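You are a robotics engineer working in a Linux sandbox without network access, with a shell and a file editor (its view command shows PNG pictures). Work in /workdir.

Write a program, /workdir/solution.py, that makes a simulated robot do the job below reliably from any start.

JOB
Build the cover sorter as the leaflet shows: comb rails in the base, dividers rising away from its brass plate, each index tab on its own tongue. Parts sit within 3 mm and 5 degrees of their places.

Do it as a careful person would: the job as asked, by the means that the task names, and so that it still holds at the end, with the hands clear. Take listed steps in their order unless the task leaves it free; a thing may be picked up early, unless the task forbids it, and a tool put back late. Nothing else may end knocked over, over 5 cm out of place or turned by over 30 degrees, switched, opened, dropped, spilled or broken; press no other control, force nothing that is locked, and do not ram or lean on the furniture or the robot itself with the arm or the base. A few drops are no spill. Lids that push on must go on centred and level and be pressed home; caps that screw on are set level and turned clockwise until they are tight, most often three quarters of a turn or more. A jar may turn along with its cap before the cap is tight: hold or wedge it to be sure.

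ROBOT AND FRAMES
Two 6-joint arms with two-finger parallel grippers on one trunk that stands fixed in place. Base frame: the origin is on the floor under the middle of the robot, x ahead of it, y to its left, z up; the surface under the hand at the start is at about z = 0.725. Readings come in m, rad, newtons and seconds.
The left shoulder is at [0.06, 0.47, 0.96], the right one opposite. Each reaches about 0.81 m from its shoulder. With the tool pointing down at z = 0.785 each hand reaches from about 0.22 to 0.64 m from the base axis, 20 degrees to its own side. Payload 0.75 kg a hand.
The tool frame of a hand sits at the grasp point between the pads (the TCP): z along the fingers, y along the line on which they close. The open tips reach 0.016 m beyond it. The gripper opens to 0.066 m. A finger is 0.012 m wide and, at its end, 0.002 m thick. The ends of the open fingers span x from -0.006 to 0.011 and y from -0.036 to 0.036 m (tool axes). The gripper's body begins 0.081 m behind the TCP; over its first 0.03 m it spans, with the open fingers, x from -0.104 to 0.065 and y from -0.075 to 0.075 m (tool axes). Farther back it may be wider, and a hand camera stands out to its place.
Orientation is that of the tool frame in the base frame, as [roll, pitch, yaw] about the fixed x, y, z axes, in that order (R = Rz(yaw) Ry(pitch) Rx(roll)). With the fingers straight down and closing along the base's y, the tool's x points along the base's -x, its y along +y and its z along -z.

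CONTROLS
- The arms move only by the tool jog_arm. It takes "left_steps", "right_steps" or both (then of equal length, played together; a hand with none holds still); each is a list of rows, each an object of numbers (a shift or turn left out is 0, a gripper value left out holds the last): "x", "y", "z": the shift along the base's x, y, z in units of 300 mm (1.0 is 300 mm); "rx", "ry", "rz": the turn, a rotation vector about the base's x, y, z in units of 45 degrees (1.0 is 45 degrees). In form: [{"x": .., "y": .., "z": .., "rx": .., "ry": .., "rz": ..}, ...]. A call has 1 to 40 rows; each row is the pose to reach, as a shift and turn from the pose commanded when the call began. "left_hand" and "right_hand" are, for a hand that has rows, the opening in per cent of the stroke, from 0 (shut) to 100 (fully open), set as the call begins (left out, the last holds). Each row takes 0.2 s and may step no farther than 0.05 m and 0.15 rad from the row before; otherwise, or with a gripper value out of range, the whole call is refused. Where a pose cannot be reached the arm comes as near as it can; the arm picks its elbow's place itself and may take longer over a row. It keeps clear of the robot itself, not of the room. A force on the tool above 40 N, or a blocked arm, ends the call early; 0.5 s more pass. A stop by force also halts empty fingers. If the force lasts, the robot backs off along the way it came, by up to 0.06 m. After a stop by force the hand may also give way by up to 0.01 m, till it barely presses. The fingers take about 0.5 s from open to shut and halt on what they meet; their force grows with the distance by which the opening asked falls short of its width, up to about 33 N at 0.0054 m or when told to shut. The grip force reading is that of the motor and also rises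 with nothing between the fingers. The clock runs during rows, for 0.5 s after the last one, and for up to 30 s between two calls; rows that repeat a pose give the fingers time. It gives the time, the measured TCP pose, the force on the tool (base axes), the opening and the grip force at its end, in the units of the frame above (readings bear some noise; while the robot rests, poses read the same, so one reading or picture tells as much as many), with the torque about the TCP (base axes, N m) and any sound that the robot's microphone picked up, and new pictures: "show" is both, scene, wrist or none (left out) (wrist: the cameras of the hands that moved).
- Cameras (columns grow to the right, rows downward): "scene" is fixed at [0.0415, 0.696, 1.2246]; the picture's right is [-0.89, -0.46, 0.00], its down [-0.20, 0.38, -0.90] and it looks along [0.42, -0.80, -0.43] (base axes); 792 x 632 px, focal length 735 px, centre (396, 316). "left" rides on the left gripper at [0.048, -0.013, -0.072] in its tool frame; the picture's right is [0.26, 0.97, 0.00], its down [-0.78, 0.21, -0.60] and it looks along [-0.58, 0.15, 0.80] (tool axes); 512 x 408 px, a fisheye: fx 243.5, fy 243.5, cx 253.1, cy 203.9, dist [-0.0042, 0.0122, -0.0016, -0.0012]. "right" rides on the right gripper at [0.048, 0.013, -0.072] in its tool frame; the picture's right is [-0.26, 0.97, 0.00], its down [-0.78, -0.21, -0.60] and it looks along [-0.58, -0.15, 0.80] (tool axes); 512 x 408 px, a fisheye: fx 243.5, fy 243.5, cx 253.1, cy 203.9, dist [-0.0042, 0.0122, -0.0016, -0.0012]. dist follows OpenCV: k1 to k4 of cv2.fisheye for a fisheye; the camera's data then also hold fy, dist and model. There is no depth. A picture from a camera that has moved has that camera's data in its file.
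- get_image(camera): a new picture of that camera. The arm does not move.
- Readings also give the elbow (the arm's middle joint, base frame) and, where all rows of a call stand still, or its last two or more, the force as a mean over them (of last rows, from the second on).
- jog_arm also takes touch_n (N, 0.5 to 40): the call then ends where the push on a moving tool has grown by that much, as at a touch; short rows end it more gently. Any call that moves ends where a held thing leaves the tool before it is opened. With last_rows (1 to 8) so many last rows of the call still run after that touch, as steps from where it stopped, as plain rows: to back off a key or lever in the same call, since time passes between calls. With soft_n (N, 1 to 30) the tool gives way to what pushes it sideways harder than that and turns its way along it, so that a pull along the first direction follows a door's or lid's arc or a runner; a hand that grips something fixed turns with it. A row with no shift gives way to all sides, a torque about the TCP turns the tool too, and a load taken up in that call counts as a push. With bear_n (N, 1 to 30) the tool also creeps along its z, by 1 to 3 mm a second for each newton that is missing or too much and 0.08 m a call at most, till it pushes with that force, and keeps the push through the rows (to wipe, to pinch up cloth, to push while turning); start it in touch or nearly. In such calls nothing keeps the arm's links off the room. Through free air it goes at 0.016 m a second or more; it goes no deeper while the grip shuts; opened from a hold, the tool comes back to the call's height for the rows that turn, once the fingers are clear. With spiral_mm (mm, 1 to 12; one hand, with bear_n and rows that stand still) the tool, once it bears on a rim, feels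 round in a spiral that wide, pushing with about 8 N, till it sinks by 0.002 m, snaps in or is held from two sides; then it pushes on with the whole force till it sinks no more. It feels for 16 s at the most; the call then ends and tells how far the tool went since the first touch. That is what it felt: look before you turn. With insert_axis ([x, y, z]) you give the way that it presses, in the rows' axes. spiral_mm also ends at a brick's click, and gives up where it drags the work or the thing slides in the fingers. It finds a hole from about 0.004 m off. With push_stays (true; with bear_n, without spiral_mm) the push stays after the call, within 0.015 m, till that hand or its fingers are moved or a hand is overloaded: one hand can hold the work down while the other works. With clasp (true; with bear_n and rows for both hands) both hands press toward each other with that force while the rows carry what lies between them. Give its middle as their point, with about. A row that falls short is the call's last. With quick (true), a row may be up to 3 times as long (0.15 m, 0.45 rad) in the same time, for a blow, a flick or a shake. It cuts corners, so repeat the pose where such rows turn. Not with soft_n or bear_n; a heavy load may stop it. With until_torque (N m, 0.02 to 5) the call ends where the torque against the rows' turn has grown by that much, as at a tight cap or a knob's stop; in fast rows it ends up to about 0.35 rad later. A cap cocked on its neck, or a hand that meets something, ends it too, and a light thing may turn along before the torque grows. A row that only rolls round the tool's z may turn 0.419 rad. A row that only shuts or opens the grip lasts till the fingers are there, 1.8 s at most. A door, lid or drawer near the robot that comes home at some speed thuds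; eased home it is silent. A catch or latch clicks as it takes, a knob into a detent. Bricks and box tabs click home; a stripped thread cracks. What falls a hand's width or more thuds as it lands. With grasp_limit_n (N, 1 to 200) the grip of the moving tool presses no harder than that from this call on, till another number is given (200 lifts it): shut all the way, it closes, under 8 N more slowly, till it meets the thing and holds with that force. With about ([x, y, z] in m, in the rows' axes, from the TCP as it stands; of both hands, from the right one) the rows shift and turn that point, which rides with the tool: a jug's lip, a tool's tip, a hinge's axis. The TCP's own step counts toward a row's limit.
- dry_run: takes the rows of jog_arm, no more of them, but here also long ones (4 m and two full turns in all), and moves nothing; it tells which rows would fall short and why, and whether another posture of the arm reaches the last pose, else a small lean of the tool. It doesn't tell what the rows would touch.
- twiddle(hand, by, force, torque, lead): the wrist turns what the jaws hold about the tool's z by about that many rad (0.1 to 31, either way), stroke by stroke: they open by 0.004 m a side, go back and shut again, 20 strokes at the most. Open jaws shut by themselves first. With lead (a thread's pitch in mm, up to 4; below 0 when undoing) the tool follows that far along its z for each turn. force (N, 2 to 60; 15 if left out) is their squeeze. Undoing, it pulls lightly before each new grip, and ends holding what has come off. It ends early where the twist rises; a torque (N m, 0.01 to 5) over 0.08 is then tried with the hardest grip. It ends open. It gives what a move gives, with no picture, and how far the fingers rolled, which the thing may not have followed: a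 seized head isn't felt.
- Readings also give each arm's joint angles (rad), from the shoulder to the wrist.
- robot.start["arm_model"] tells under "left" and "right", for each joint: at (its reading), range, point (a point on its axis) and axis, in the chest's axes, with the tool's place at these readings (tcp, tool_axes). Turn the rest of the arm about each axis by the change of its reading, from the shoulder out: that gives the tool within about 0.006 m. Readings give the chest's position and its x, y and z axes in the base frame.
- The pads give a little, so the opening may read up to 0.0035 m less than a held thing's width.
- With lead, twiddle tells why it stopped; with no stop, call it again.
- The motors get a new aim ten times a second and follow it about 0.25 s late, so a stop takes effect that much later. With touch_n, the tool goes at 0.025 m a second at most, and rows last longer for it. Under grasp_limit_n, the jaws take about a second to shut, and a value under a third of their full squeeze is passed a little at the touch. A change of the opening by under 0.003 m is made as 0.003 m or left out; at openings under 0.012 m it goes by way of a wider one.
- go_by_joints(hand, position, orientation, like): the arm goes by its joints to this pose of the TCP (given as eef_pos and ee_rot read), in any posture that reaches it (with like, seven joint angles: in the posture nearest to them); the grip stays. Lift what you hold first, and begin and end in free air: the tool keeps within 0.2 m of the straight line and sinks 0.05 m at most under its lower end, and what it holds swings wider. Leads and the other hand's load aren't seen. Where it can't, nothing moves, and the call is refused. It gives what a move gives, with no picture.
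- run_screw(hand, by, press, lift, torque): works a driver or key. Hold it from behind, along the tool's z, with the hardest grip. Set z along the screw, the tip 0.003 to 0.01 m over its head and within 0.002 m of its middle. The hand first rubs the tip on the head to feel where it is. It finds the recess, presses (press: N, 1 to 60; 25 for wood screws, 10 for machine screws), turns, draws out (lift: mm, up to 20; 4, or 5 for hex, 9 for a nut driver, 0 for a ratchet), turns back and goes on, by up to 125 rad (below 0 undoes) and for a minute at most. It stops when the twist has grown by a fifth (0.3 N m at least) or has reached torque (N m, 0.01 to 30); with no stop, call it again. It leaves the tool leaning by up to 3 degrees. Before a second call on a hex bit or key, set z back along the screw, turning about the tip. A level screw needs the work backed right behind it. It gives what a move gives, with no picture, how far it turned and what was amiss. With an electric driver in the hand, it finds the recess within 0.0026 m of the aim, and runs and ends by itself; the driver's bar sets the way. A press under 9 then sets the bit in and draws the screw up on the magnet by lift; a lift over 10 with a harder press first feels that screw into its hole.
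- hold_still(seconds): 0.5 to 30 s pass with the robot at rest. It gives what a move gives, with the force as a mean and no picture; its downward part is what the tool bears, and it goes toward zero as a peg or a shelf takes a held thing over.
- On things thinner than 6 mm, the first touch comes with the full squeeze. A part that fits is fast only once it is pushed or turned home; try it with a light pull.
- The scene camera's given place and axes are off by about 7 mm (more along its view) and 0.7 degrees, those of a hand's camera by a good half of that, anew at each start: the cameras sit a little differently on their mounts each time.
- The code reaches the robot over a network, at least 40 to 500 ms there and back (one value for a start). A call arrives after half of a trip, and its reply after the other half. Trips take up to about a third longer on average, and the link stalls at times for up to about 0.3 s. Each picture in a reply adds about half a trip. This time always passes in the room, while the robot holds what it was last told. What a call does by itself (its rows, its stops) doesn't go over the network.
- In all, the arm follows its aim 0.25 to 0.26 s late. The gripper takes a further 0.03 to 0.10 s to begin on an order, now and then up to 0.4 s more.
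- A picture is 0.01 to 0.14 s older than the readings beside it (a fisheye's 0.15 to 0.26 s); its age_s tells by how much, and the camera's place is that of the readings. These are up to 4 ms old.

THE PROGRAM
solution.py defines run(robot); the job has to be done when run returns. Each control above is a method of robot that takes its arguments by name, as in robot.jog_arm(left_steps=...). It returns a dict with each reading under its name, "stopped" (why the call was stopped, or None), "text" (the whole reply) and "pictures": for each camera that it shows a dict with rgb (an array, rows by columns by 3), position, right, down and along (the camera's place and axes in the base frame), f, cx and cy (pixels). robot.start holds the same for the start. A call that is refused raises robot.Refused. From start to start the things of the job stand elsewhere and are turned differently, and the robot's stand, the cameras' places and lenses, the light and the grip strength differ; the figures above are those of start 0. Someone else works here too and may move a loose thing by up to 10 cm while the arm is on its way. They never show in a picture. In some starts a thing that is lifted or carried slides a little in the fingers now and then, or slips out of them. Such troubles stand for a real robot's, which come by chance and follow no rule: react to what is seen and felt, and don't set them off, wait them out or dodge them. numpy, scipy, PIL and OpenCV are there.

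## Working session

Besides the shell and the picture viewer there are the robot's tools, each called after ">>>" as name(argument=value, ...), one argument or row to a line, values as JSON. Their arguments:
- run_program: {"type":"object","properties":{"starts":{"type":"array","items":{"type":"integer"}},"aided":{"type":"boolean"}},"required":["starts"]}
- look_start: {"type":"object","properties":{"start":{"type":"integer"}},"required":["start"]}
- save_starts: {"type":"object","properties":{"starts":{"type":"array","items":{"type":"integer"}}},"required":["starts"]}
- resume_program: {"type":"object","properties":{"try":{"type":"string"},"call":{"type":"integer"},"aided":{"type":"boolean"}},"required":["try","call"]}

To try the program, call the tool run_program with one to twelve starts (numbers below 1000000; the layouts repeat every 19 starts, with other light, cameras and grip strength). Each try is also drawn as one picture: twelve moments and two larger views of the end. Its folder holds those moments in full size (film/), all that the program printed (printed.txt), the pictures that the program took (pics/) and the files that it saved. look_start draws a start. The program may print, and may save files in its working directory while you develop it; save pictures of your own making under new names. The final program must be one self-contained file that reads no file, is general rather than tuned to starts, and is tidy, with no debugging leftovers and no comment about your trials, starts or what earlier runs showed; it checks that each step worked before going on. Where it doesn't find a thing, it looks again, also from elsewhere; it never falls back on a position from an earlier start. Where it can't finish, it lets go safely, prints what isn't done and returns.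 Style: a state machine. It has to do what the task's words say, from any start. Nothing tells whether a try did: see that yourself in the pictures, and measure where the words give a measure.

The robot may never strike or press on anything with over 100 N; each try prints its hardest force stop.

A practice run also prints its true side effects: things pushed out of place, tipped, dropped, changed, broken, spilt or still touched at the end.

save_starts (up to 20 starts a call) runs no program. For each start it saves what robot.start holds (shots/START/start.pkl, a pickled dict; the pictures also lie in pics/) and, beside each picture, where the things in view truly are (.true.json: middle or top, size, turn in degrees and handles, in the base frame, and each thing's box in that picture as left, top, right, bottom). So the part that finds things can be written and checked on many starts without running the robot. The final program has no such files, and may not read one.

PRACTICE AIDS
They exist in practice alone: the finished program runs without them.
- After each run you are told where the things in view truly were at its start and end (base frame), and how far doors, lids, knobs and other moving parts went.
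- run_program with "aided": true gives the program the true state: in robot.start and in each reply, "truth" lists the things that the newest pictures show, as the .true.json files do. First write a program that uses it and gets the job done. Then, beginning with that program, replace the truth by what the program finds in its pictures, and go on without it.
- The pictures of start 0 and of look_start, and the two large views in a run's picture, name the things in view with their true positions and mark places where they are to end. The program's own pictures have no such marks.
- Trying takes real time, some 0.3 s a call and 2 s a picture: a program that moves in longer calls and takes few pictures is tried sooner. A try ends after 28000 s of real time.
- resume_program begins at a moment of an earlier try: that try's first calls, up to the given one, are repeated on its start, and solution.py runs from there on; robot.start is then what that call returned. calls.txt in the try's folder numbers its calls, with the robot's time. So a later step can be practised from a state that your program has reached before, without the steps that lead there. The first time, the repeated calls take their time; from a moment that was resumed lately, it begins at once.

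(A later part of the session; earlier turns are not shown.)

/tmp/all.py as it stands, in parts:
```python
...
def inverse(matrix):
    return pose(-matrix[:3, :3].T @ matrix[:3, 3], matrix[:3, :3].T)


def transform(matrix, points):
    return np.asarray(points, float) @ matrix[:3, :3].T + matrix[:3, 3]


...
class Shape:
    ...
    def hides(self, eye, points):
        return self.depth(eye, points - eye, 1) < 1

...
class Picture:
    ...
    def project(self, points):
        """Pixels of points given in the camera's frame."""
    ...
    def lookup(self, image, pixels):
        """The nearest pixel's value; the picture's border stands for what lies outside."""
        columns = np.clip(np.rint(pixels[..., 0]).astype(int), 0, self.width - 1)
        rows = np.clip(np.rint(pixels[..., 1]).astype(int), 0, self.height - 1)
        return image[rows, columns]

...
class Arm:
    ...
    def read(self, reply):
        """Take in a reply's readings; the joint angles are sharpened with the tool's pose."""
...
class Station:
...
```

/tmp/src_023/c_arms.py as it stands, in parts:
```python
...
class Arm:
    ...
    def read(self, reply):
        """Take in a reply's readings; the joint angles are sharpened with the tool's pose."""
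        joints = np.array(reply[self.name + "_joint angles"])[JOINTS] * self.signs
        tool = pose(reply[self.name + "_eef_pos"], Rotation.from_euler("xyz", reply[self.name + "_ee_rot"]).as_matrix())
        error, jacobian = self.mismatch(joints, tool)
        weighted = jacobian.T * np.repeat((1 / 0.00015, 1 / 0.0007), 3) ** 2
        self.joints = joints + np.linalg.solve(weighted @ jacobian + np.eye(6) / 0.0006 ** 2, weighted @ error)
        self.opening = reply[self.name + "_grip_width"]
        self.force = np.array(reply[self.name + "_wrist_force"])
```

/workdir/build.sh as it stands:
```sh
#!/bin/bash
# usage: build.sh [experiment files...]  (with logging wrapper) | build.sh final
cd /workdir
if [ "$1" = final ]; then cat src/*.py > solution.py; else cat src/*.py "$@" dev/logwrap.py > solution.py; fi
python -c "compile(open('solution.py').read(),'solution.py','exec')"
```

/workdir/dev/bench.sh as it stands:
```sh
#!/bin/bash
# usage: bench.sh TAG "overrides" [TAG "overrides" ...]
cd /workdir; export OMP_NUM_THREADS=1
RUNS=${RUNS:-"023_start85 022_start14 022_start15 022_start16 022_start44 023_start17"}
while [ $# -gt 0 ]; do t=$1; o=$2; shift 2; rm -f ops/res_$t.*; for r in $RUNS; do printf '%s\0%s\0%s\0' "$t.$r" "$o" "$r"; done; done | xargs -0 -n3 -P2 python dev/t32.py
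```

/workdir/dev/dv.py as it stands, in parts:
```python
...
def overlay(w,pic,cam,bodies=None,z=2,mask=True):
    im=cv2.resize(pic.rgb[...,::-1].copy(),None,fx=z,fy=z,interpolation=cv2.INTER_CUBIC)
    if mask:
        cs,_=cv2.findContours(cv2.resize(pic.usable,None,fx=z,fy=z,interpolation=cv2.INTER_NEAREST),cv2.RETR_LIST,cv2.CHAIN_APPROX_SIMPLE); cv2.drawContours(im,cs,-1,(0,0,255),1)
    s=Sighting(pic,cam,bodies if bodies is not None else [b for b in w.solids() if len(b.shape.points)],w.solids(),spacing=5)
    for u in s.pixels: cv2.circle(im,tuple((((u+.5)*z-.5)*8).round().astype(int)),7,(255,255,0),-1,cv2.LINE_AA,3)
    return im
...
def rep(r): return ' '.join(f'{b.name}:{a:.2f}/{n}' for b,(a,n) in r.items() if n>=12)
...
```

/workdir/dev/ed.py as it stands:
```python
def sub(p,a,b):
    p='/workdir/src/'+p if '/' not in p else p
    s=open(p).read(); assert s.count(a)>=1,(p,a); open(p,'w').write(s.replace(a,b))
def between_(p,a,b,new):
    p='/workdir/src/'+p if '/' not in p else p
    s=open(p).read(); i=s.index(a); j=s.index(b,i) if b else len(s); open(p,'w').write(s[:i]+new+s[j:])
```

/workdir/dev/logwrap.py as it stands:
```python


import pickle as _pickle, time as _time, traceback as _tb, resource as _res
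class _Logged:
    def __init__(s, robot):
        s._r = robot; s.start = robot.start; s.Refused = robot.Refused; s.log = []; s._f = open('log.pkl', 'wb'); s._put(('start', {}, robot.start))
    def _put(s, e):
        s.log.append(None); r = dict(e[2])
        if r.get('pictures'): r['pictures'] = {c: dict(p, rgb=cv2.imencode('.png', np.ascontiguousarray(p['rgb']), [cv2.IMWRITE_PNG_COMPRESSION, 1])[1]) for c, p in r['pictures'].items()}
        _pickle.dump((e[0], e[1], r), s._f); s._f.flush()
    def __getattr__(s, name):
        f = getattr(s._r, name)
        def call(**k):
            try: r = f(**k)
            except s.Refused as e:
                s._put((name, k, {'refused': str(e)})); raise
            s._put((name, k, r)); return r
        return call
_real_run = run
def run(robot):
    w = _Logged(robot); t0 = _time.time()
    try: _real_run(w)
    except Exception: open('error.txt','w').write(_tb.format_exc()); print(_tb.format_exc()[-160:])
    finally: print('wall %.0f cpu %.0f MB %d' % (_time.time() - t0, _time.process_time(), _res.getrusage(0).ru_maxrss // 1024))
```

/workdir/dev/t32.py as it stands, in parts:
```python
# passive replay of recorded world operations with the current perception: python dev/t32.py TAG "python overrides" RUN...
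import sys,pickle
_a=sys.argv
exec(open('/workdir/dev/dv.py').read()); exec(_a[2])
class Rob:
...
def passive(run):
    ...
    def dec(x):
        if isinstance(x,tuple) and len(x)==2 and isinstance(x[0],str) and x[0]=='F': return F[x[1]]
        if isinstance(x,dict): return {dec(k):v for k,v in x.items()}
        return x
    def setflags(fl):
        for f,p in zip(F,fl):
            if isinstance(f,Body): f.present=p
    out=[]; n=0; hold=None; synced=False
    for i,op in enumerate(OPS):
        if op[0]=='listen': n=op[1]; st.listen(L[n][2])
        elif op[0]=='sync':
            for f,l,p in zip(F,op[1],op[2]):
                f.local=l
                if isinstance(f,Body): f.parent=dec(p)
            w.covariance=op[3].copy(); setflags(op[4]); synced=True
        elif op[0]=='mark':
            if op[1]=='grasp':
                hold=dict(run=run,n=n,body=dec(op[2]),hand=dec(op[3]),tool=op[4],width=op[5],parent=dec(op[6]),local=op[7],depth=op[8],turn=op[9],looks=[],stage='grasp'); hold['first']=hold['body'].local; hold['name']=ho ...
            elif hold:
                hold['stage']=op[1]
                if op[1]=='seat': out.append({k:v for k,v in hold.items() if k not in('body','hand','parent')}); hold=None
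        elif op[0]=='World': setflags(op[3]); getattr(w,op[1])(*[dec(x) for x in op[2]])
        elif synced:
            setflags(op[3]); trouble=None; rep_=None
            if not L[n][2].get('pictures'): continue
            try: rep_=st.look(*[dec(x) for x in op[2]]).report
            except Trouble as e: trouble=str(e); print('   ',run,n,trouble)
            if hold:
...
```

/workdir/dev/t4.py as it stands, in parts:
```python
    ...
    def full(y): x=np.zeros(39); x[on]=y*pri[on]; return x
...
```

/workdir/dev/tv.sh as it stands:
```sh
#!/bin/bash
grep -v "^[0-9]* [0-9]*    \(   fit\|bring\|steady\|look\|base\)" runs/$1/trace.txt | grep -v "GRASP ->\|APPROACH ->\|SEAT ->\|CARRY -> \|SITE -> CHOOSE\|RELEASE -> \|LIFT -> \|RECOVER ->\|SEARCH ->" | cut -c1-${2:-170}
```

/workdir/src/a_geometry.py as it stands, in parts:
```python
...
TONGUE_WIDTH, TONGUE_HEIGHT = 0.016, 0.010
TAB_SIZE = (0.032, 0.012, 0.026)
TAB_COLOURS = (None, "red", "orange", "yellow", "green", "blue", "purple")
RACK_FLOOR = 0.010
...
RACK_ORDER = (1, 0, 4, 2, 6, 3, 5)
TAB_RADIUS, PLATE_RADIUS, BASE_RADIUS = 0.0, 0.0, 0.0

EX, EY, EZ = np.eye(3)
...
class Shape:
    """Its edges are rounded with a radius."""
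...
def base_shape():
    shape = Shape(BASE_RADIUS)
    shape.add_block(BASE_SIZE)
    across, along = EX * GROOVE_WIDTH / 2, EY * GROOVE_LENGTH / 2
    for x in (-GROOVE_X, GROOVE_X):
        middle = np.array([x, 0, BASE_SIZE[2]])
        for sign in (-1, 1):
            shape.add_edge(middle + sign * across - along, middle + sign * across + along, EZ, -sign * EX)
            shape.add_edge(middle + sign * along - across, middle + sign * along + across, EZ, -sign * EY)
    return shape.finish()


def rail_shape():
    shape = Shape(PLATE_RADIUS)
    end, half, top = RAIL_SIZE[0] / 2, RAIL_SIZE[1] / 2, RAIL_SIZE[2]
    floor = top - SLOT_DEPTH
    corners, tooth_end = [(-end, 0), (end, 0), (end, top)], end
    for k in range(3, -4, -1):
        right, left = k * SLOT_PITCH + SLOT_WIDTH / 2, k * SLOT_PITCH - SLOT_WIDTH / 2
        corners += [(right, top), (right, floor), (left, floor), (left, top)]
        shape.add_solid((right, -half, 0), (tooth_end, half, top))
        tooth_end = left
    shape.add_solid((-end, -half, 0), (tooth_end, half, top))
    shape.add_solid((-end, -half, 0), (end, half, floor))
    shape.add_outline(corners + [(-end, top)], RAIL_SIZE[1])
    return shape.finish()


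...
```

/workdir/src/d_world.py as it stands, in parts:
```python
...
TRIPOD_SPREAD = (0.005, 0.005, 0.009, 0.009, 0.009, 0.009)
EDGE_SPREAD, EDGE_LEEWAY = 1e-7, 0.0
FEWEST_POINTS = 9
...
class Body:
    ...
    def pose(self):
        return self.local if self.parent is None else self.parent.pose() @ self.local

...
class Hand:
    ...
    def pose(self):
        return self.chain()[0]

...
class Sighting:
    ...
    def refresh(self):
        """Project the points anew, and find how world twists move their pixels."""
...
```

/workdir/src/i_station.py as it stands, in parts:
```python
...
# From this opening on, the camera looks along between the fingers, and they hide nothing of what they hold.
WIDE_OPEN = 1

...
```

```bash
cd /workdir; sleep 420; python dev/t33.py -v all; cat /tmp/bench1.out; ps aux | grep t32 | wc -l
```

```text
== all 110
       022_start16 99 comb rail [-1.68  0.29 -0.76] [ 0.83  0.68 -0.70] slid [-0.03 -0.02  0.20]
  rail     15 air mean [-0.04  0.12 -0.44] rms [0.84 0.48 0.67] max [1.68 1.16 1.26] | seated med [ 0.52 -0.06 -0.67] mad [0.58 0.67 0.37] fit 0.92 0.96
       022_start15 219 divider 6 [-1.08 -1.13  1.60] [-0.93  1.12  1.31] slid [-1.65 -0.04  8.83]
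  divider  42 air mean [ 0.15 -0.17  0.47] rms [0.68 0.59 0.70] max [1.35 1.34 1.60] | seated med [-0.16  0.72  0.18] mad [0.70 0.65 0.39] fit 0.94 0.95
       022_start15 682 purple tab [ 0.60 -0.79 -1.80] [ 0.01 -0.25 -1.73] slid [-0.31  0.07  0.24]
       022_start16 591 purple tab [-0.42  1.79  0.15] [-0.48 -0.26 -0.19] slid [-0.32 -0.03  0.67]
       022_start44 482 blue tab [-0.06 -0.01 -2.02] [ 0.75  0.09 -1.29] slid [-0.30  0.15 -0.15]
  face     28 air mean [ 0.16 -0.14 -0.45] rms [0.66 0.70 0.83] max [1.36 1.79 2.02] | seated med [-0.06 -0.00 -0.13] mad [0.46 0.37 0.53] fit 0.84 0.95
  ends     14 air mean [ 0.01 -0.03 -0.03] rms [0.44 0.78 0.72] max [0.85 1.51 1.38] | seated med [-0.32 -0.23 -0.05] mad [0.48 0.65 0.68] fit 0.95 0.95
    023_start85 727 the yellow tab is not where it should be
    023_start17 369 the base is not where it should be
    022_start15 839 the orange tab is not where it should be
    022_start16 693 the red tab is not where it should be
    023_start17 369 the base is not where it should be
    022_start44 498 the blue tab is not where it should be
    023_start85 659 the orange tab is not where it should be
    023_start17 369 the base is not where it should be
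    022_start44 498 the blue tab is not where it should be
1
```

```bash
cd /workdir; cat > dev/t34.py <<'EOF'
# passive replay up to a call and show the look there: python dev/t34.py "overrides" RUN N
import sys
_b=sys.argv; N=int(_b[3])
src=open('/workdir/dev/t32.py').read().split('R=[]')[0]
src=src.replace("exec(_a[2])","exec(_b[1])").replace("            if hold:\n                b,P","            if n>=N: return st,kit,L,op\n            if hold:\n                b,P")
src=src.replace("    for i,op in enumerate(OPS):\n","    ns=[0]\n    for op in OPS: ns.append(op[1] if op[0]=='listen' else ns[-1])\n    first=max(i for i,op in enumerate(OPS) if op[0]=='sync' and ns[i]<N)\n    for i,op in enumerate(OPS):\n        if i<first and op[0]!='listen': continue\n")
exec(src)
_s=Station.study; LAST=[]
def s2(s,shots,*a,**k):
    r=_s(s,shots,*a,**k); LAST[:]=[shots,r]; return r
Station.study=s2
st,kit,L,op=passive(_b[2]); shots,r=LAST; print(rep(r))
ims=[overlay(st.world,s.picture,s.camera,z=2) for s in shots]; cv2.imwrite('/tmp/v0.png',ims[0]); cv2.imwrite('/tmp/v1.png',ims[1])
EOF
export OMP_NUM_THREADS=1; O="TAB_RADIUS=.0008;EDGE_SPREAD=.0002;EDGE_LEEWAY=.0006;WIDE_OPEN=.02"; python dev/t34.py "$O" 022_start44 498; cp /tmp/v0.png /tmp/va.png; dev/tv.sh 022_start44 | sed -n 1,200p | grep -n -i blue | head -20
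```

```text
    022_start44 498 the blue tab is not where it should be
base:0.87/924 rail rack:0.89/26 divider rack:0.97/253 comb rail:0.84/81 comb rail:0.83/100 divider 1:0.96/74 divider 3:0.92/119 divider 4:0.94/81 divider 5:0.82/90 divider 6:0.95/83 divider 7:0.93/105 divider 2:0.92/97
13:476 1040 CHOOSE -> APPROACH blue tab left grip [3.5 -0.0 23.0][ 0.  0. -1.] cost 1.6 home False goal [349.7 26.7 811.7] -91
14:502 1104 CHOOSE -> APPROACH blue tab right grip [4.0 -0.0 22.7][-0.09  0.   -1.  ] cost 0.0 home True goal [459.3 -87.5 856.8] -91
```

```bash
cd /workdir; cat > /tmp/p3.py <<'EOF'
import sys; sys.path.insert(0,'/workdir/dev')
from ed import *
between_('d_world.py','        eye = camera.pose()\n        found = [np.zeros((0, 8))]','        self.refresh()\n\n    def refresh','''        eye, found = camera.pose(), [np.zeros((0, 11))]
        for number, body in enumerate(bodies):
            shape, seen_from = body.shape, inverse(eye) @ body.pose()
            facing, points = shape.seen_from(inverse(seen_from)[:3, 3])
            chosen = np.flatnonzero(facing)
            pixels = picture.project(transform(seen_from, points[chosen]))
            further = picture.project(transform(seen_from, points[chosen] + 1e-4 * shape.directions[chosen]))
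            apart = np.linalg.norm(further - pixels, axis=1) / 1e-4 * shape.strides[chosen]
            chosen = chosen[(apart >= spacing) & (picture.lookup(picture.usable, pixels) > 0)]
            found.append(np.c_[transform(body.pose(), shape.points[chosen]), points[chosen], shape.directions[chosen],
                               np.full(len(chosen), number), shape.edges[chosen]])
        found = np.concatenate(found)
        for hider in hiders:
            into = inverse(hider.pose())
            found = found[~hider.shape.hides(transform(into, eye[:3, 3]), transform(into, found[:, :3]))]
        self.local, self.local_directions, self.owner = found[:, 3:6], found[:, 6:9], found[:, 9]
        self.edge_starts = np.diff(found[:, 9:], axis=0, prepend=-1).any(axis=1)
        self.scale = picture.focal[0] / np.linalg.norm(found[:, :3] - eye[:3, 3], axis=1)
        self.agreement = np.zeros(len(found))
''')
EOF
python /tmp/p3.py; export OMP_NUM_THREADS=1; O="TAB_RADIUS=.0008;EDGE_SPREAD=.0002;EDGE_LEEWAY=.0006;WIDE_OPEN=.02"; python dev/t34.py "$O" 022_start44 498; (dev/bench.sh all2 "$O" all3 "$O;PLATE_RADIUS=.0004;BASE_RADIUS=.0005" > /tmp/bench2.out 2>&1 &)
```

```text
base:0.86/913 rail rack:0.93/25 divider rack:0.97/253 comb rail:0.84/81 comb rail:0.83/101 divider 1:0.96/74 divider 3:0.92/119 divider 4:0.94/82 divider 5:0.81/91 divider 6:0.95/83 divider 7:0.93/105 green tab:0.85/24 divider 2:0.92/95 blue tab:0.84/35
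```

View /tmp/v0.png

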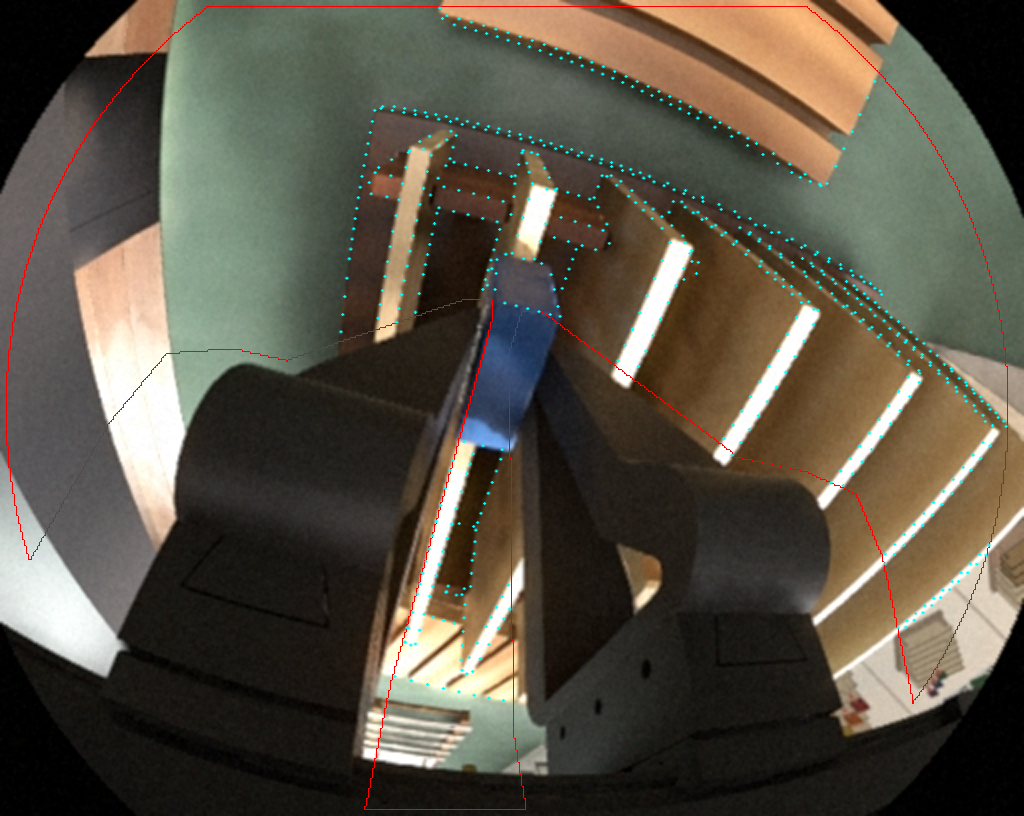

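```bash
cd /workdir; sleep 575; ls ops | grep -c all2
```

```text
6
```

```bash
cd /workdir; sleep 480; python dev/t33.py -v all2 all3; cat /tmp/bench2.out; ps aux | grep t32 | wc -l
```

```text
== all2 110
       022_start16 99 comb rail [-1.73  0.42 -0.74] [ 0.83  0.66 -0.71] slid [-0.13  0.01  0.35]
  rail     15 air mean [ 0.03  0.13 -0.38] rms [0.92 0.49 0.60] max [1.73 1.13 1.16] | seated med [ 0.57 -0.02 -0.51] mad [0.59 0.62 0.50] fit 0.92 0.96
       022_start15 219 divider 6 [-1.04 -1.14  1.61] [-0.97  1.10  1.38] slid [-1.65 -0.05  8.80]
  divider  42 air mean [ 0.16 -0.18  0.48] rms [0.68 0.58 0.71] max [1.34 1.33 1.61] | seated med [-0.21  0.67  0.08] mad [0.63 0.74 0.35] fit 0.94 0.95
       022_start16 591 purple tab [-0.26  1.78  0.03] [-0.61 -0.27 -0.27] slid [-0.83 -0.01  1.03]
  face     28 air mean [ 0.12 -0.15 -0.08] rms [0.70 0.71 0.54] max [1.45 1.78 1.27] | seated med [-0.14 -0.04  0.19] mad [0.45 0.35 0.53] fit 0.88 0.95
       022_start44 610 purple tab [-0.39 -1.82 -0.10] [-0.22 -0.66 -0.15] slid [ 0.02  0.02 -0.11]
  ends     14 air mean [ 0.06 -0.04 -0.14] rms [0.40 0.72 0.48] max [0.64 1.82 0.84] | seated med [-0.23 -0.09 -0.10] mad [0.50 0.37 0.61] fit 0.95 0.95
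== all3 110
       022_start16 99 comb rail [-1.71  0.38 -0.85] [ 0.83  0.63 -0.74] slid [-0.08  0.00  0.27]
  rail     15 air mean [-0.06  0.15 -0.48] rms [0.85 0.53 0.65] max [1.71 1.33 1.05] | seated med [ 0.53  0.25 -0.58] mad [0.56 0.79 0.43] fit 0.91 0.96
  divider  42 air mean [ 0.17 -0.15  0.31] rms [0.68 0.56 0.60] max [1.42 1.29 1.26] | seated med [-0.15  0.69  0.11] mad [0.61 0.84 0.36] fit 0.94 0.95
       022_start16 591 purple tab [-0.53  1.72  0.32] [-0.47 -0.28 -0.11] slid [-0.50 -0.08  0.68]
  face     28 air mean [ 0.10 -0.16 -0.28] rms [0.68 0.71 0.63] max [1.43 1.72 1.37] | seated med [-0.04 -0.03  0.06] mad [0.47 0.32 0.54] fit 0.88 0.95
       022_start44 610 purple tab [-0.43 -1.85 -0.29] [-0.26 -0.66 -0.35] slid [ 0.02  0.02 -0.12]
  ends     14 air mean [ 0.06 -0.04 -0.24] rms [0.44 0.75 0.51] max [0.81 1.85 0.95] | seated med [-0.30 -0.18 -0.21] mad [0.49 0.69 0.46] fit 0.95 0.95
    023_start85 727 the yellow tab is not where it should be
    023_start17 369 the base is not where it should be
    023_start85 727 the yellow tab is not where it should be
    023_start17 369 the base is not where it should be
1
```

```bash
cd /workdir; cat > /tmp/p4.py <<'EOF'
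import sys; sys.path.insert(0,'/workdir/dev')
from ed import *
sub('a_geometry.py','TAB_RADIUS, PLATE_RADIUS, BASE_RADIUS = 0.0, 0.0, 0.0\n','')
sub('a_geometry.py','TAB_SIZE = (0.032, 0.012, 0.026)\n','TAB_SIZE, TAB_RADIUS = (0.032, 0.012, 0.026), 0.0008\n')
sub('a_geometry.py','Shape(PLATE_RADIUS)','Shape()')
sub('a_geometry.py','Shape(BASE_RADIUS)','Shape()')
sub('d_world.py','EDGE_SPREAD, EDGE_LEEWAY = 1e-7, 0.0','EDGE_SPREAD, EDGE_LEEWAY = 0.0002, 0.0006')
sub('i_station.py','WIDE_OPEN = 1','WIDE_OPEN = 0.02')
sub('c_arms.py','''        self.force = np.array(reply[self.name + "_wrist_force"])\n''','')
EOF
python /tmp/p4.py; grep -n "force" dev/trace.py | head; cat dev/trace.py; cat dev/t22.py | head -30; ls packs | wc -l
```

```text
# ---- dev tracing ----
TR=[]; STOP_AFTER=globals().get('STOP_AFTER'); EV=[]
def _note(st,*a): TR.append('%d %.0f '%(len(getattr(st.robot,'log',[]))-1,st.reply.get('clock',0))+' '.join(str(x) for x in a))
def _mm(v): return '['+' '.join('%.1f'%(1000*x) for x in v)+']'
def _truth_err(st,body,ref):
    """estimate minus truth of a body's centre relative to a reference body, in the body's axes"""
    T=st.reply.get('truth')
    if not T or ref is None: return ''
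    def pick(b):
        c=transform(b.pose(),b.shape.bounds.mean(axis=0)); key='base' if b.name=='base' else b.name.split()[0] if 'tab' in b.name else 'divider' if 'divider' in b.name else 'rail'
        C=[t for t in T if key in t['name'] and abs(t['size'][2]-np.ptp(b.shape.bounds[:,2]))<0.004+0.2*(key not in('divider',))]
        if not C: return None
        t=min(C,key=lambda t:np.linalg.norm(t['centre']-c)); return c-t['centre']
    a,b=pick(body),pick(ref)
    return '' if a is None or b is None else 'ERR'+_mm((a-b)@body.pose()[:3,:3])
def _wrap_state(name):
    f=getattr(Builder,name)
    def g(s):
        global _B; _B=s
        try: r=f(s)
        except Exception as e:
            _note(s.station,name.upper(),'TROUBLE',repr(e)); EV.append(TR[-1]); raise
        ex=''
        if name in('choose','site','replan') and r in(State.APPROACH,State.CARRY):
            m=s.move; ex='%s %s grip %s cost %.1f home %s goal %s %.0f'%(s.part.body.name,m.hand.name,_mm(m.grip.tool[:3,3])+str(np.round(m.grip.tool[:3,2],2)),m.cost,m.place is s.part.home,_mm(m.goal()[:3,3]),np.degrees(yaw_of(m.goal())))
        if name in('approach','grasp','lift','carry'):
            o=s.move.grip.tool; d=inverse(o)@inverse(s.part.body.pose())@s.move.hand.pose(); ex='tool off %s %s w %.1f'%(_mm(d[:3,3]),_mm(rotation_vector(d)),1000*s.move.hand.arm.opening)
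        if name in('slide','survey'): ex='base %s %.1f'%(_mm(s.kit.base.pose()[:3,3]),np.degrees(yaw_of(s.kit.base.pose())))
        if name=='release' and s.move.place.parent is not None:
            d=inverse(s.part.place.local)@s.part.body.local; ex='rest %s %s %s'%(_mm(d[:3,3]),_mm(rotation_vector(d)),_truth_err(s.station,s.part.body,s.kit.base))
        _note(s.station,name.upper(),'->',r.name,ex)
        if name=='choose' and STOP_AFTER and STOP_AFTER(s): return State.DONE
        return r
    setattr(Builder,name,g)
for _s in State:
    if hasattr(Builder,_s.name.lower()): _wrap_state(_s.name.lower())
_bring=Seating.bring
def _b(s,place,*a,**k):
    _bring(s,place,*a,**k); g=inverse(s.move.goal()); w=transform(g@place,s.foot[:3,3])-s.foot[:3,3]; d=inverse(place)@s.part.body.pose()
    _note(s.station,'   steady' if k.get('steady') else '   bring ',_mm(w*(s.side,1,1)),'got',_mm(s.offset()),'rot',_mm(rotation_vector(d)))
Seating.bring=_b
_slook=Seating.look
def _l(s,*a,**k):
    r=_slook(s,*a,**k); _note(s.station,'   look -> ',_mm(s.offset()),'yaw %.1f'%(1000*yaw_of(inverse(s.move.goal())@s.part.body.pose())),'sd',_mm(s.world.spread(s.part.body,s.move.place.parent)),_truth_err(s.station,s.part.body,_B.kit.base)); return r
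Seating.look=_l
def _short(b): return b.name.replace('divider ','d').replace(' tab','').replace('comb ','').replace(' rack','R')
_lf=World._likeliest_fit; _FITS=[]
def _lf2(s,views,piece,frame,spreads):
    r=_lf(s,views,piece,frame,spreads)
    if r[1] and frame.name!='fingers': _FITS.append('%s%s:'%(_short(frame),'!' if r[2].any() else '')+'+'.join('%s%d/%d'%('s'*(x.camera.parent is None),100*x.agreement.mean(),len(x.pixels)) for x in r[1]))
    return r
World._likeliest_fit=_lf2
_study=Station.study
def _st(s,shots,bodies,doubts=None,least=0.5):
    _FITS.clear(); r=_study(s,shots,bodies,doubts,least)
    if least==0.5 or shots[0].hand is None: _note(s,'      fit',' '.join(_FITS))
    return r
Station.study=_st
_tb_=Builder.track_base
def _t(s,*a):
    _tb_(s,*a); _note(s.station,'   base',_mm(s.kit.base.pose()[:3,3]),'%.1f'%np.degrees(yaw_of(s.kit.base.pose())),'hand',_mm(s.move.hand.pose()[:3,3]),'w %.1f'%(1000*s.move.hand.arm.opening))
Builder.track_base=_t
_sn=Scout._search_near
def _sn2(s,part,near):
    fits=[]; f0=s._try_part_at
    def f(p,place,sp): fits.append(f0(p,place,sp)); return fits[-1]
    s._try_part_at=f
    try: ok=_sn(s,part,near)
    finally: del s._try_part_at
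    _note(s.station,'   search',part.body.name,_mm(near[:3,3]),ok,np.round(fits,2),_mm(part.body.pose()[:3,3]),'up',np.round(part.body.pose()[:3,2],2)); return ok
Scout._search_near=_sn2
_run0=run
def run(robot):
    try: _run0(robot)
    finally: open('trace.txt','w').write('\n'.join(TR)+'\n')
exec(open('/workdir/dev/sv.py').read())
import resource
runs=[r for r in PACKS if any(a in r for a in sys.argv[3:])] if len(sys.argv)>3 else PACKS
for run in runs[int(sys.argv[1])::int(sys.argv[2])]:
    st,kit,sc=unpack(run); t0=time.time(); seed=seed_of(run); F={}; cur=[]
    os_=sc._settle
    def settle(body,trials):
        vals=[]
        def wrap_(t):
            def g(): v=t(); vals.append(v); return v
            return g
        r=os_(body,[wrap_(t) for t in trials]); F[body.name]=vals; return r
    sc._settle=settle
    sc.find_base()
    true=tpose([t for t in true_things(seed) if 'base' in t['name']][0]); side=-1 if abs(wrap(yaw_of(true)-yaw_of(kit.base.pose())))<1 else 1
    y=np.round([sc._brass(side),sc._brass(-side)],2).tolist()
    [(sc.find_rack(r),sc.review([r])) for r in(kit.racks[0],kit.racks[1])]
    for t in kit.tabs: sc.find_tab(t)
    for shot in sc.shots: st.study([shot],st.nearby(shot))
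    E=errs(seed,kit); bad={k:(v and np.round(v,0).tolist()) for k,v in E.items() if v is None or v[0]>7 or v[1]>(8 if k in TINTS else 3)}
    print(run[:3],seed,'%.0fs'%(time.time()-t0),' '.join('%s%d@%d'%(k[:2],100*max(v,default=0),np.argmax(np.array(v+[0])>max(v+[0])-.04)) for k,v in F.items()),'brass',y,bad or '',flush=True)
print(resource.getrusage(0).ru_maxrss//1024)
37
```

```bash
cd /workdir; ./build.sh dev/trace.py; rm -rf /tmp/src_024; cp -r src /tmp/src_024; export OMP_NUM_THREADS=1; (nice python dev/t22.py 0 1 > /tmp/t22.out 2>&1 &)
```

```text
(no output)
```

>>> run_program(
  starts=[85,101,113,95,96,97],
  aided=true,
)

```text
start 85: the program ran to its end; ended at 1396 s after 603 calls; force stops 0; side effects: none; picture: runs/024_start85/film.png
truly, at the start (base frame, m): sorter base middle [0.483, 0.033, 0.735], turned -103.0 degrees; comb rail middle [0.41, 0.286, 0.759], turned -5.0 degrees; comb rail middle [0.406, 0.242, 0.759], turned -5.0 degrees; plywood divider middle [0.321, -0.232, 0.763], turned -87.0 degrees; plywood divider middle [0.283, -0.233, 0.773], turned -87.0 degrees; red index tab middle [0.473, 0.452, 0.738], turned -164.0 degrees; plywood divider middle [0.397, -0.228, 0.779], turned -87.0 degrees; orange index tab middle [0.518, 0.371, 0.738], turned 148.0 degrees; plywood divider middle [0.473, -0.225, 0.784], turned -87.0 degrees; yellow index tab middle [0.308, 0.066, 0.738], turned -124.0 degrees; plywood divider middle [0.359, -0.23, 0.79], turned -87.0 degrees; green index tab middle [0.724, 0.428, 0.738], turned 29.0 degrees; plywood divider middle [0.511, -0.223, 0.795], turned -87.0 degrees; blue index tab middle [0.566, 0.222, 0.738], turned 35.0 degrees; plywood divider middle [0.435,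 -0.226, 0.801], turned -87.0 degrees; purple index tab middle [0.539, 0.291, 0.738], turned -91.0 degrees
truly, at the end (base frame, m): sorter base middle [0.384, 0.08, 0.735], turned -95.0 degrees; comb rail middle [0.376, -0.008, 0.761], turned 175.0 degrees; comb rail middle [0.392, 0.167, 0.761], turned -5.0 degrees; plywood divider middle [0.3, 0.087, 0.773], turned -95.0 degrees; plywood divider middle [0.328, 0.085, 0.783], turned -95.0 degrees; red index tab middle [0.334, 0.154, 0.825], turned 85.0 degrees; plywood divider middle [0.356, 0.082, 0.789], turned -95.0 degrees; orange index tab middle [0.36, 0.124, 0.836], turned 85.0 degrees; plywood divider middle [0.384, 0.079, 0.794], turned -95.0 degrees; yellow index tab middle [0.385, 0.093, 0.847], turned -95.0 degrees; plywood divider middle [0.412, 0.077, 0.8], turned -95.0 degrees; green index tab middle [0.41, 0.062, 0.858], turned -95.0 degrees; plywood divider middle [0.439, 0.075, 0.805], turned -95.0 degrees; blue index tab middle [0.435, 0.033, 0.869], turned -95.0 degrees; plywood divider middle [0.467, 0.071, 0.811], turned -95.0 degrees; purple index tab middle [0.46, 0.001, 0.88], turned -95.0 degrees
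wall 2189 cpu 198 MB 400

start 101: the program ran to its end; ended at 1468 s after 744 calls; force stops 0; side effects: none; picture: runs/024_start101/film.png
truly, at the start (base frame, m): sorter base middle [0.402, -0.04, 0.735], turned -90.0 degrees; comb rail middle [0.386, 0.158, 0.759], turned -4.0 degrees; comb rail middle [0.383, 0.114, 0.759], turned -4.0 degrees; plywood divider middle [0.338, -0.287, 0.763], turned -104.0 degrees; plywood divider middle [0.301, -0.278, 0.773], turned -104.0 degrees; red index tab middle [0.34, 0.346, 0.738], turned 136.0 degrees; plywood divider middle [0.411, -0.306, 0.779], turned -104.0 degrees; orange index tab middle [0.483, 0.282, 0.738], turned 177.0 degrees; plywood divider middle [0.485, -0.325, 0.784], turned -104.0 degrees; yellow index tab middle [0.539, 0.288, 0.738], turned 4.0 degrees; plywood divider middle [0.374, -0.297, 0.79], turned -104.0 degrees; green index tab middle [0.313, 0.243, 0.738], turned 121.0 degrees; plywood divider middle [0.522, -0.334, 0.795], turned -104.0 degrees; blue index tab middle [0.523, 0.193, 0.738], turned -76.0 degrees; plywood divider middle [0.448, -0.315, 0.801], turned -104.0 degrees; purple index tab middle [0.5, 0.346, 0.738], turned -84.0 degrees
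truly, at the end (base frame, m): sorter base middle [0.404, -0.04, 0.735], turned -90.0 degrees; comb rail middle [0.404, 0.048, 0.761], turned 180.0 degrees; comb rail middle [0.404, -0.128, 0.761], turned 180.0 degrees; plywood divider middle [0.32, -0.04, 0.773], turned -90.0 degrees; plywood divider middle [0.348, -0.04, 0.783], turned -90.0 degrees; red index tab middle [0.348, 0.03, 0.825], turned -90.0 degrees; plywood divider middle [0.376, -0.04, 0.789], turned -90.0 degrees; orange index tab middle [0.376, 0.002, 0.836], turned -90.0 degrees; plywood divider middle [0.404, -0.041, 0.794], turned -90.0 degrees; yellow index tab middle [0.404, -0.027, 0.847], turned -90.0 degrees; plywood divider middle [0.432, -0.04, 0.8], turned -90.0 degrees; green index tab middle [0.432, -0.054, 0.858], turned -90.0 degrees; plywood divider middle [0.46, -0.04, 0.805], turned -90.0 degrees; blue index tab middle [0.46, -0.082, 0.869], turned -90.0 degrees; plywood divider middle [0.488, -0.04, 0.811], turned -90.0 degrees; purple index tab middle [0.487, -0.11, 0.88], turned 90.0 degrees
wall 2454 cpu 205 MB 317

start 113: the program ran to its end; ended at 1313 s after 661 calls; force stops 0; side effects: none; picture: runs/024_start113/film.png
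truly, at the start (base frame, m): sorter base middle [0.466, -0.053, 0.735], turned -89.0 degrees; comb rail middle [0.515, 0.184, 0.759], turned 0.0 degrees; comb rail middle [0.515, 0.14, 0.759], turned 0.0 degrees; plywood divider middle [0.38, -0.316, 0.763], turned -85.0 degrees; plywood divider middle [0.342, -0.319, 0.773], turned -85.0 degrees; red index tab middle [0.542, 0.271, 0.738], turned 34.0 degrees; plywood divider middle [0.456, -0.309, 0.779], turned -85.0 degrees; orange index tab middle [0.462, 0.255, 0.738], turned 40.0 degrees; plywood divider middle [0.531, -0.302, 0.784], turned -85.0 degrees; yellow index tab middle [0.713, 0.274, 0.738], turned 120.0 degrees; plywood divider middle [0.418, -0.312, 0.79], turned -85.0 degrees; green index tab middle [0.672, 0.198, 0.738], turned 83.0 degrees; plywood divider middle [0.569, -0.298, 0.795], turned -85.0 degrees; blue index tab middle [0.44, 0.392, 0.738], turned 4.0 degrees; plywood divider middle [0.493, -0.305, 0.801], turned -85.0 degrees; purple index tab middle [0.353, 0.119, 0.738], turned 105.0 degrees
truly, at the end (base frame, m): sorter base middle [0.425, -0.005, 0.735], turned -99.0 degrees; comb rail middle [0.44, 0.082, 0.761], turned -9.0 degrees; comb rail middle [0.411, -0.092, 0.761], turned -9.0 degrees; plywood divider middle [0.343, 0.008, 0.773], turned -99.0 degrees; plywood divider middle [0.371, 0.004, 0.784], turned -99.0 degrees; red index tab middle [0.384, 0.072, 0.825], turned -99.0 degrees; plywood divider middle [0.398, 0.0, 0.789], turned -99.0 degrees; orange index tab middle [0.405, 0.041, 0.836], turned -99.0 degrees; plywood divider middle [0.425, -0.005, 0.794], turned -99.0 degrees; yellow index tab middle [0.428, 0.008, 0.847], turned 81.0 degrees; plywood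 divider middle [0.453, -0.009, 0.8], turned -99.0 degrees; green index tab middle [0.451, -0.023, 0.858], turned 81.0 degrees; plywood divider middle [0.481, -0.014, 0.805], turned -99.0 degrees; blue index tab middle [0.474, -0.056, 0.869], turned 81.0 degrees; plywood divider middle [0.508, -0.018, 0.811], turned -99.0 degrees; purple index tab middle [0.497, -0.087, 0.88], turned -100.0 degrees
wall 2197 cpu 195 MB 313

start 95: the program ran to its end; ended at 1394 s after 679 calls; force stops 0; side effects: none; picture: runs/024_start95/film.png
truly, at the start (base frame, m): sorter base middle [0.415, -0.059, 0.735], turned -89.0 degrees; comb rail middle [0.401, 0.192, 0.759], turned -9.0 degrees; comb rail middle [0.394, 0.148, 0.759], turned -9.0 degrees; plywood divider middle [0.357, -0.297, 0.763], turned -99.0 degrees; plywood divider middle [0.32, -0.29, 0.773], turned -99.0 degrees; red index tab middle [0.488, 0.318, 0.738], turned -101.0 degrees; plywood divider middle [0.432, -0.309, 0.779], turned -99.0 degrees; orange index tab middle [0.596, 0.209, 0.738], turned -3.0 degrees; plywood divider middle [0.507, -0.321, 0.784], turned -99.0 degrees; yellow index tab middle [0.434, 0.309, 0.738], turned -25.0 degrees; plywood divider middle [0.395, -0.303, 0.79], turned -99.0 degrees; green index tab middle [0.55, 0.218, 0.738], turned 109.0 degrees; plywood divider middle [0.545, -0.327, 0.795], turned -99.0 degrees; blue index tab middle [0.67, 0.256, 0.738], turned -137.0 degrees; plywood divider middle [0.47, -0.315, 0.801], turned -99.0 degrees; purple index tab middle [0.564, 0.072, 0.738], turned 156.0 degrees
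truly, at the end (base frame, m): sorter base middle [0.374, 0.013, 0.735], turned -99.0 degrees; comb rail middle [0.388, 0.1, 0.761], turned -9.0 degrees; comb rail middle [0.361, -0.074, 0.761], turned -9.0 degrees; plywood divider middle [0.291, 0.026, 0.773], turned -99.0 degrees; plywood divider middle [0.319, 0.021, 0.783], turned -99.0 degrees; red index tab middle [0.329, 0.09, 0.825], turned 81.0 degrees; plywood divider middle [0.346, 0.017, 0.789], turned -99.0 degrees; orange index tab middle [0.353, 0.059, 0.836], turned 81.0 degrees; plywood divider middle [0.374, 0.013, 0.794], turned -99.0 degrees; yellow index tab middle [0.377, 0.027, 0.847], turned 81.0 degrees; plywood divider middle [0.402, 0.009, 0.8], turned -99.0 degrees; green index tab middle [0.4, -0.005, 0.858], turned 81.0 degrees; plywood divider middle [0.43, 0.005, 0.805], turned -99.0 degrees; blue index tab middle [0.423, -0.036, 0.869], turned -99.0 degrees; plywood divider middle [0.457, 0.0, 0.811], turned -99.0 degrees; purple index tab middle [0.447, -0.07, 0.88], turned -99.0 degrees
carry: the comb rail has slipped out of the fingers
carry: the divider 1 has slipped out of the fingers
wall 2235 cpu 218 MB 410

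start 96: the program ran to its end; ended at 1231 s after 674 calls; force stops 0; side effects: none; picture: runs/024_start96/film.png
truly, at the start (base frame, m): sorter base middle [0.375, -0.044, 0.735], turned -65.0 degrees; comb rail middle [0.384, 0.197, 0.759], turned 7.0 degrees; comb rail middle [0.39, 0.153, 0.759], turned 7.0 degrees; plywood divider middle [0.329, -0.314, 0.763], turned -90.0 degrees; plywood divider middle [0.291, -0.314, 0.773], turned -90.0 degrees; red index tab middle [0.366, 0.268, 0.738], turned 54.0 degrees; plywood divider middle [0.405, -0.314, 0.779], turned -90.0 degrees; orange index tab middle [0.375, 0.444, 0.738], turned 128.0 degrees; plywood divider middle [0.481, -0.314, 0.784], turned -90.0 degrees; yellow index tab middle [0.524, 0.169, 0.738], turned 28.0 degrees; plywood divider middle [0.367, -0.314, 0.79], turned -90.0 degrees; green index tab middle [0.545, 0.113, 0.738], turned -93.0 degrees; plywood divider middle [0.519, -0.314, 0.795], turned -90.0 degrees; blue index tab middle [0.27, 0.308, 0.738], turned 131.0 degrees; plywood divider middle [0.443, -0.314, 0.801], turned -90.0 degrees; purple index tab middle [0.294, 0.411, 0.738], turned -77.0 degrees
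truly, at the end (base frame, m): sorter base middle [0.374, -0.045, 0.735], turned -65.0 degrees; comb rail middle [0.337, 0.034, 0.761], turned -155.0 degrees; comb rail middle [0.412, -0.125, 0.761], turned 25.0 degrees; plywood divider middle [0.299, -0.081, 0.773], turned 115.0 degrees; plywood divider middle [0.324, -0.069, 0.783], turned -65.0 degrees; red index tab middle [0.295, -0.006, 0.825], turned 115.0 degrees; plywood divider middle [0.349, -0.058, 0.789], turned -65.0 degrees; orange index tab middle [0.332, -0.019, 0.836], turned 115.0 degrees; plywood divider middle [0.375, -0.046, 0.794], turned -65.0 degrees; yellow index tab middle [0.369, -0.033, 0.847], turned -65.0 degrees; plywood divider middle [0.4, -0.034, 0.8], turned -65.0 degrees; green index tab middle [0.406, -0.047, 0.858], turned -65.0 degrees; plywood divider middle [0.425, -0.022, 0.805], turned -65.0 degrees; blue index tab middle [0.444, -0.06, 0.869], turned -65.0 degrees; plywood divider middle [0.451, -0.01, 0.811], turned -65.0 degrees; purple index tab middle [0.481, -0.074, 0.88], turned 115.0 degrees
wall 2043 cpu 174 MB 332

start 97: the program ran to its end; ended at 1099 s after 616 calls; force stops 0; side effects: none; picture: runs/024_start97/film.png
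truly, at the start (base frame, m): sorter base middle [0.453, 0.043, 0.735], turned -92.0 degrees; comb rail middle [0.44, 0.257, 0.759], turned 0.0 degrees; comb rail middle [0.44, 0.213, 0.759], turned 0.0 degrees; plywood divider middle [0.354, -0.248, 0.763], turned -76.0 degrees; plywood divider middle [0.317, -0.258, 0.773], turned -76.0 degrees; red index tab middle [0.599, 0.177, 0.738], turned -95.0 degrees; plywood divider middle [0.428, -0.229, 0.779], turned -76.0 degrees; orange index tab middle [0.545, 0.341, 0.738], turned 51.0 degrees; plywood divider middle [0.501, -0.21, 0.784], turned -76.0 degrees; yellow index tab middle [0.308, 0.35, 0.738], turned 8.0 degrees; plywood divider middle [0.391, -0.239, 0.79], turned -76.0 degrees; green index tab middle [0.549, 0.477, 0.738], turned 33.0 degrees; plywood divider middle [0.538, -0.201, 0.795], turned -76.0 degrees; blue index tab middle [0.3, 0.174, 0.738], turned 126.0 degrees; plywood divider middle [0.465, -0.22, 0.801], turned -76.0 degrees; purple index tab middle [0.443, 0.35, 0.738], turned 169.0 degrees
truly, at the end (base frame, m): sorter base middle [0.384, 0.067, 0.735], turned -90.0 degrees; comb rail middle [0.384, 0.155, 0.761], turned 180.0 degrees; comb rail middle [0.384, -0.021, 0.761], turned 180.0 degrees; plywood divider middle [0.3, 0.067, 0.773], turned -90.0 degrees; plywood divider middle [0.328, 0.067, 0.783], turned -90.0 degrees; red index tab middle [0.328, 0.137, 0.825], turned 90.0 degrees; plywood divider middle [0.356, 0.067, 0.789], turned -90.0 degrees; orange index tab middle [0.357, 0.109, 0.836], turned -90.0 degrees; plywood divider middle [0.384, 0.067, 0.794], turned -90.0 degrees; yellow index tab middle [0.384, 0.081, 0.847], turned 90.0 degrees; plywood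 divider middle [0.412, 0.066, 0.8], turned -90.0 degrees; green index tab middle [0.412, 0.052, 0.858], turned -90.0 degrees; plywood divider middle [0.44, 0.066, 0.805], turned -90.0 degrees; blue index tab middle [0.44, 0.025, 0.869], turned -90.0 degrees; plywood divider middle [0.468, 0.066, 0.811], turned -90.0 degrees; purple index tab middle [0.468, -0.004, 0.88], turned -90.0 degrees
wall 1931 cpu 177 MB 332
```

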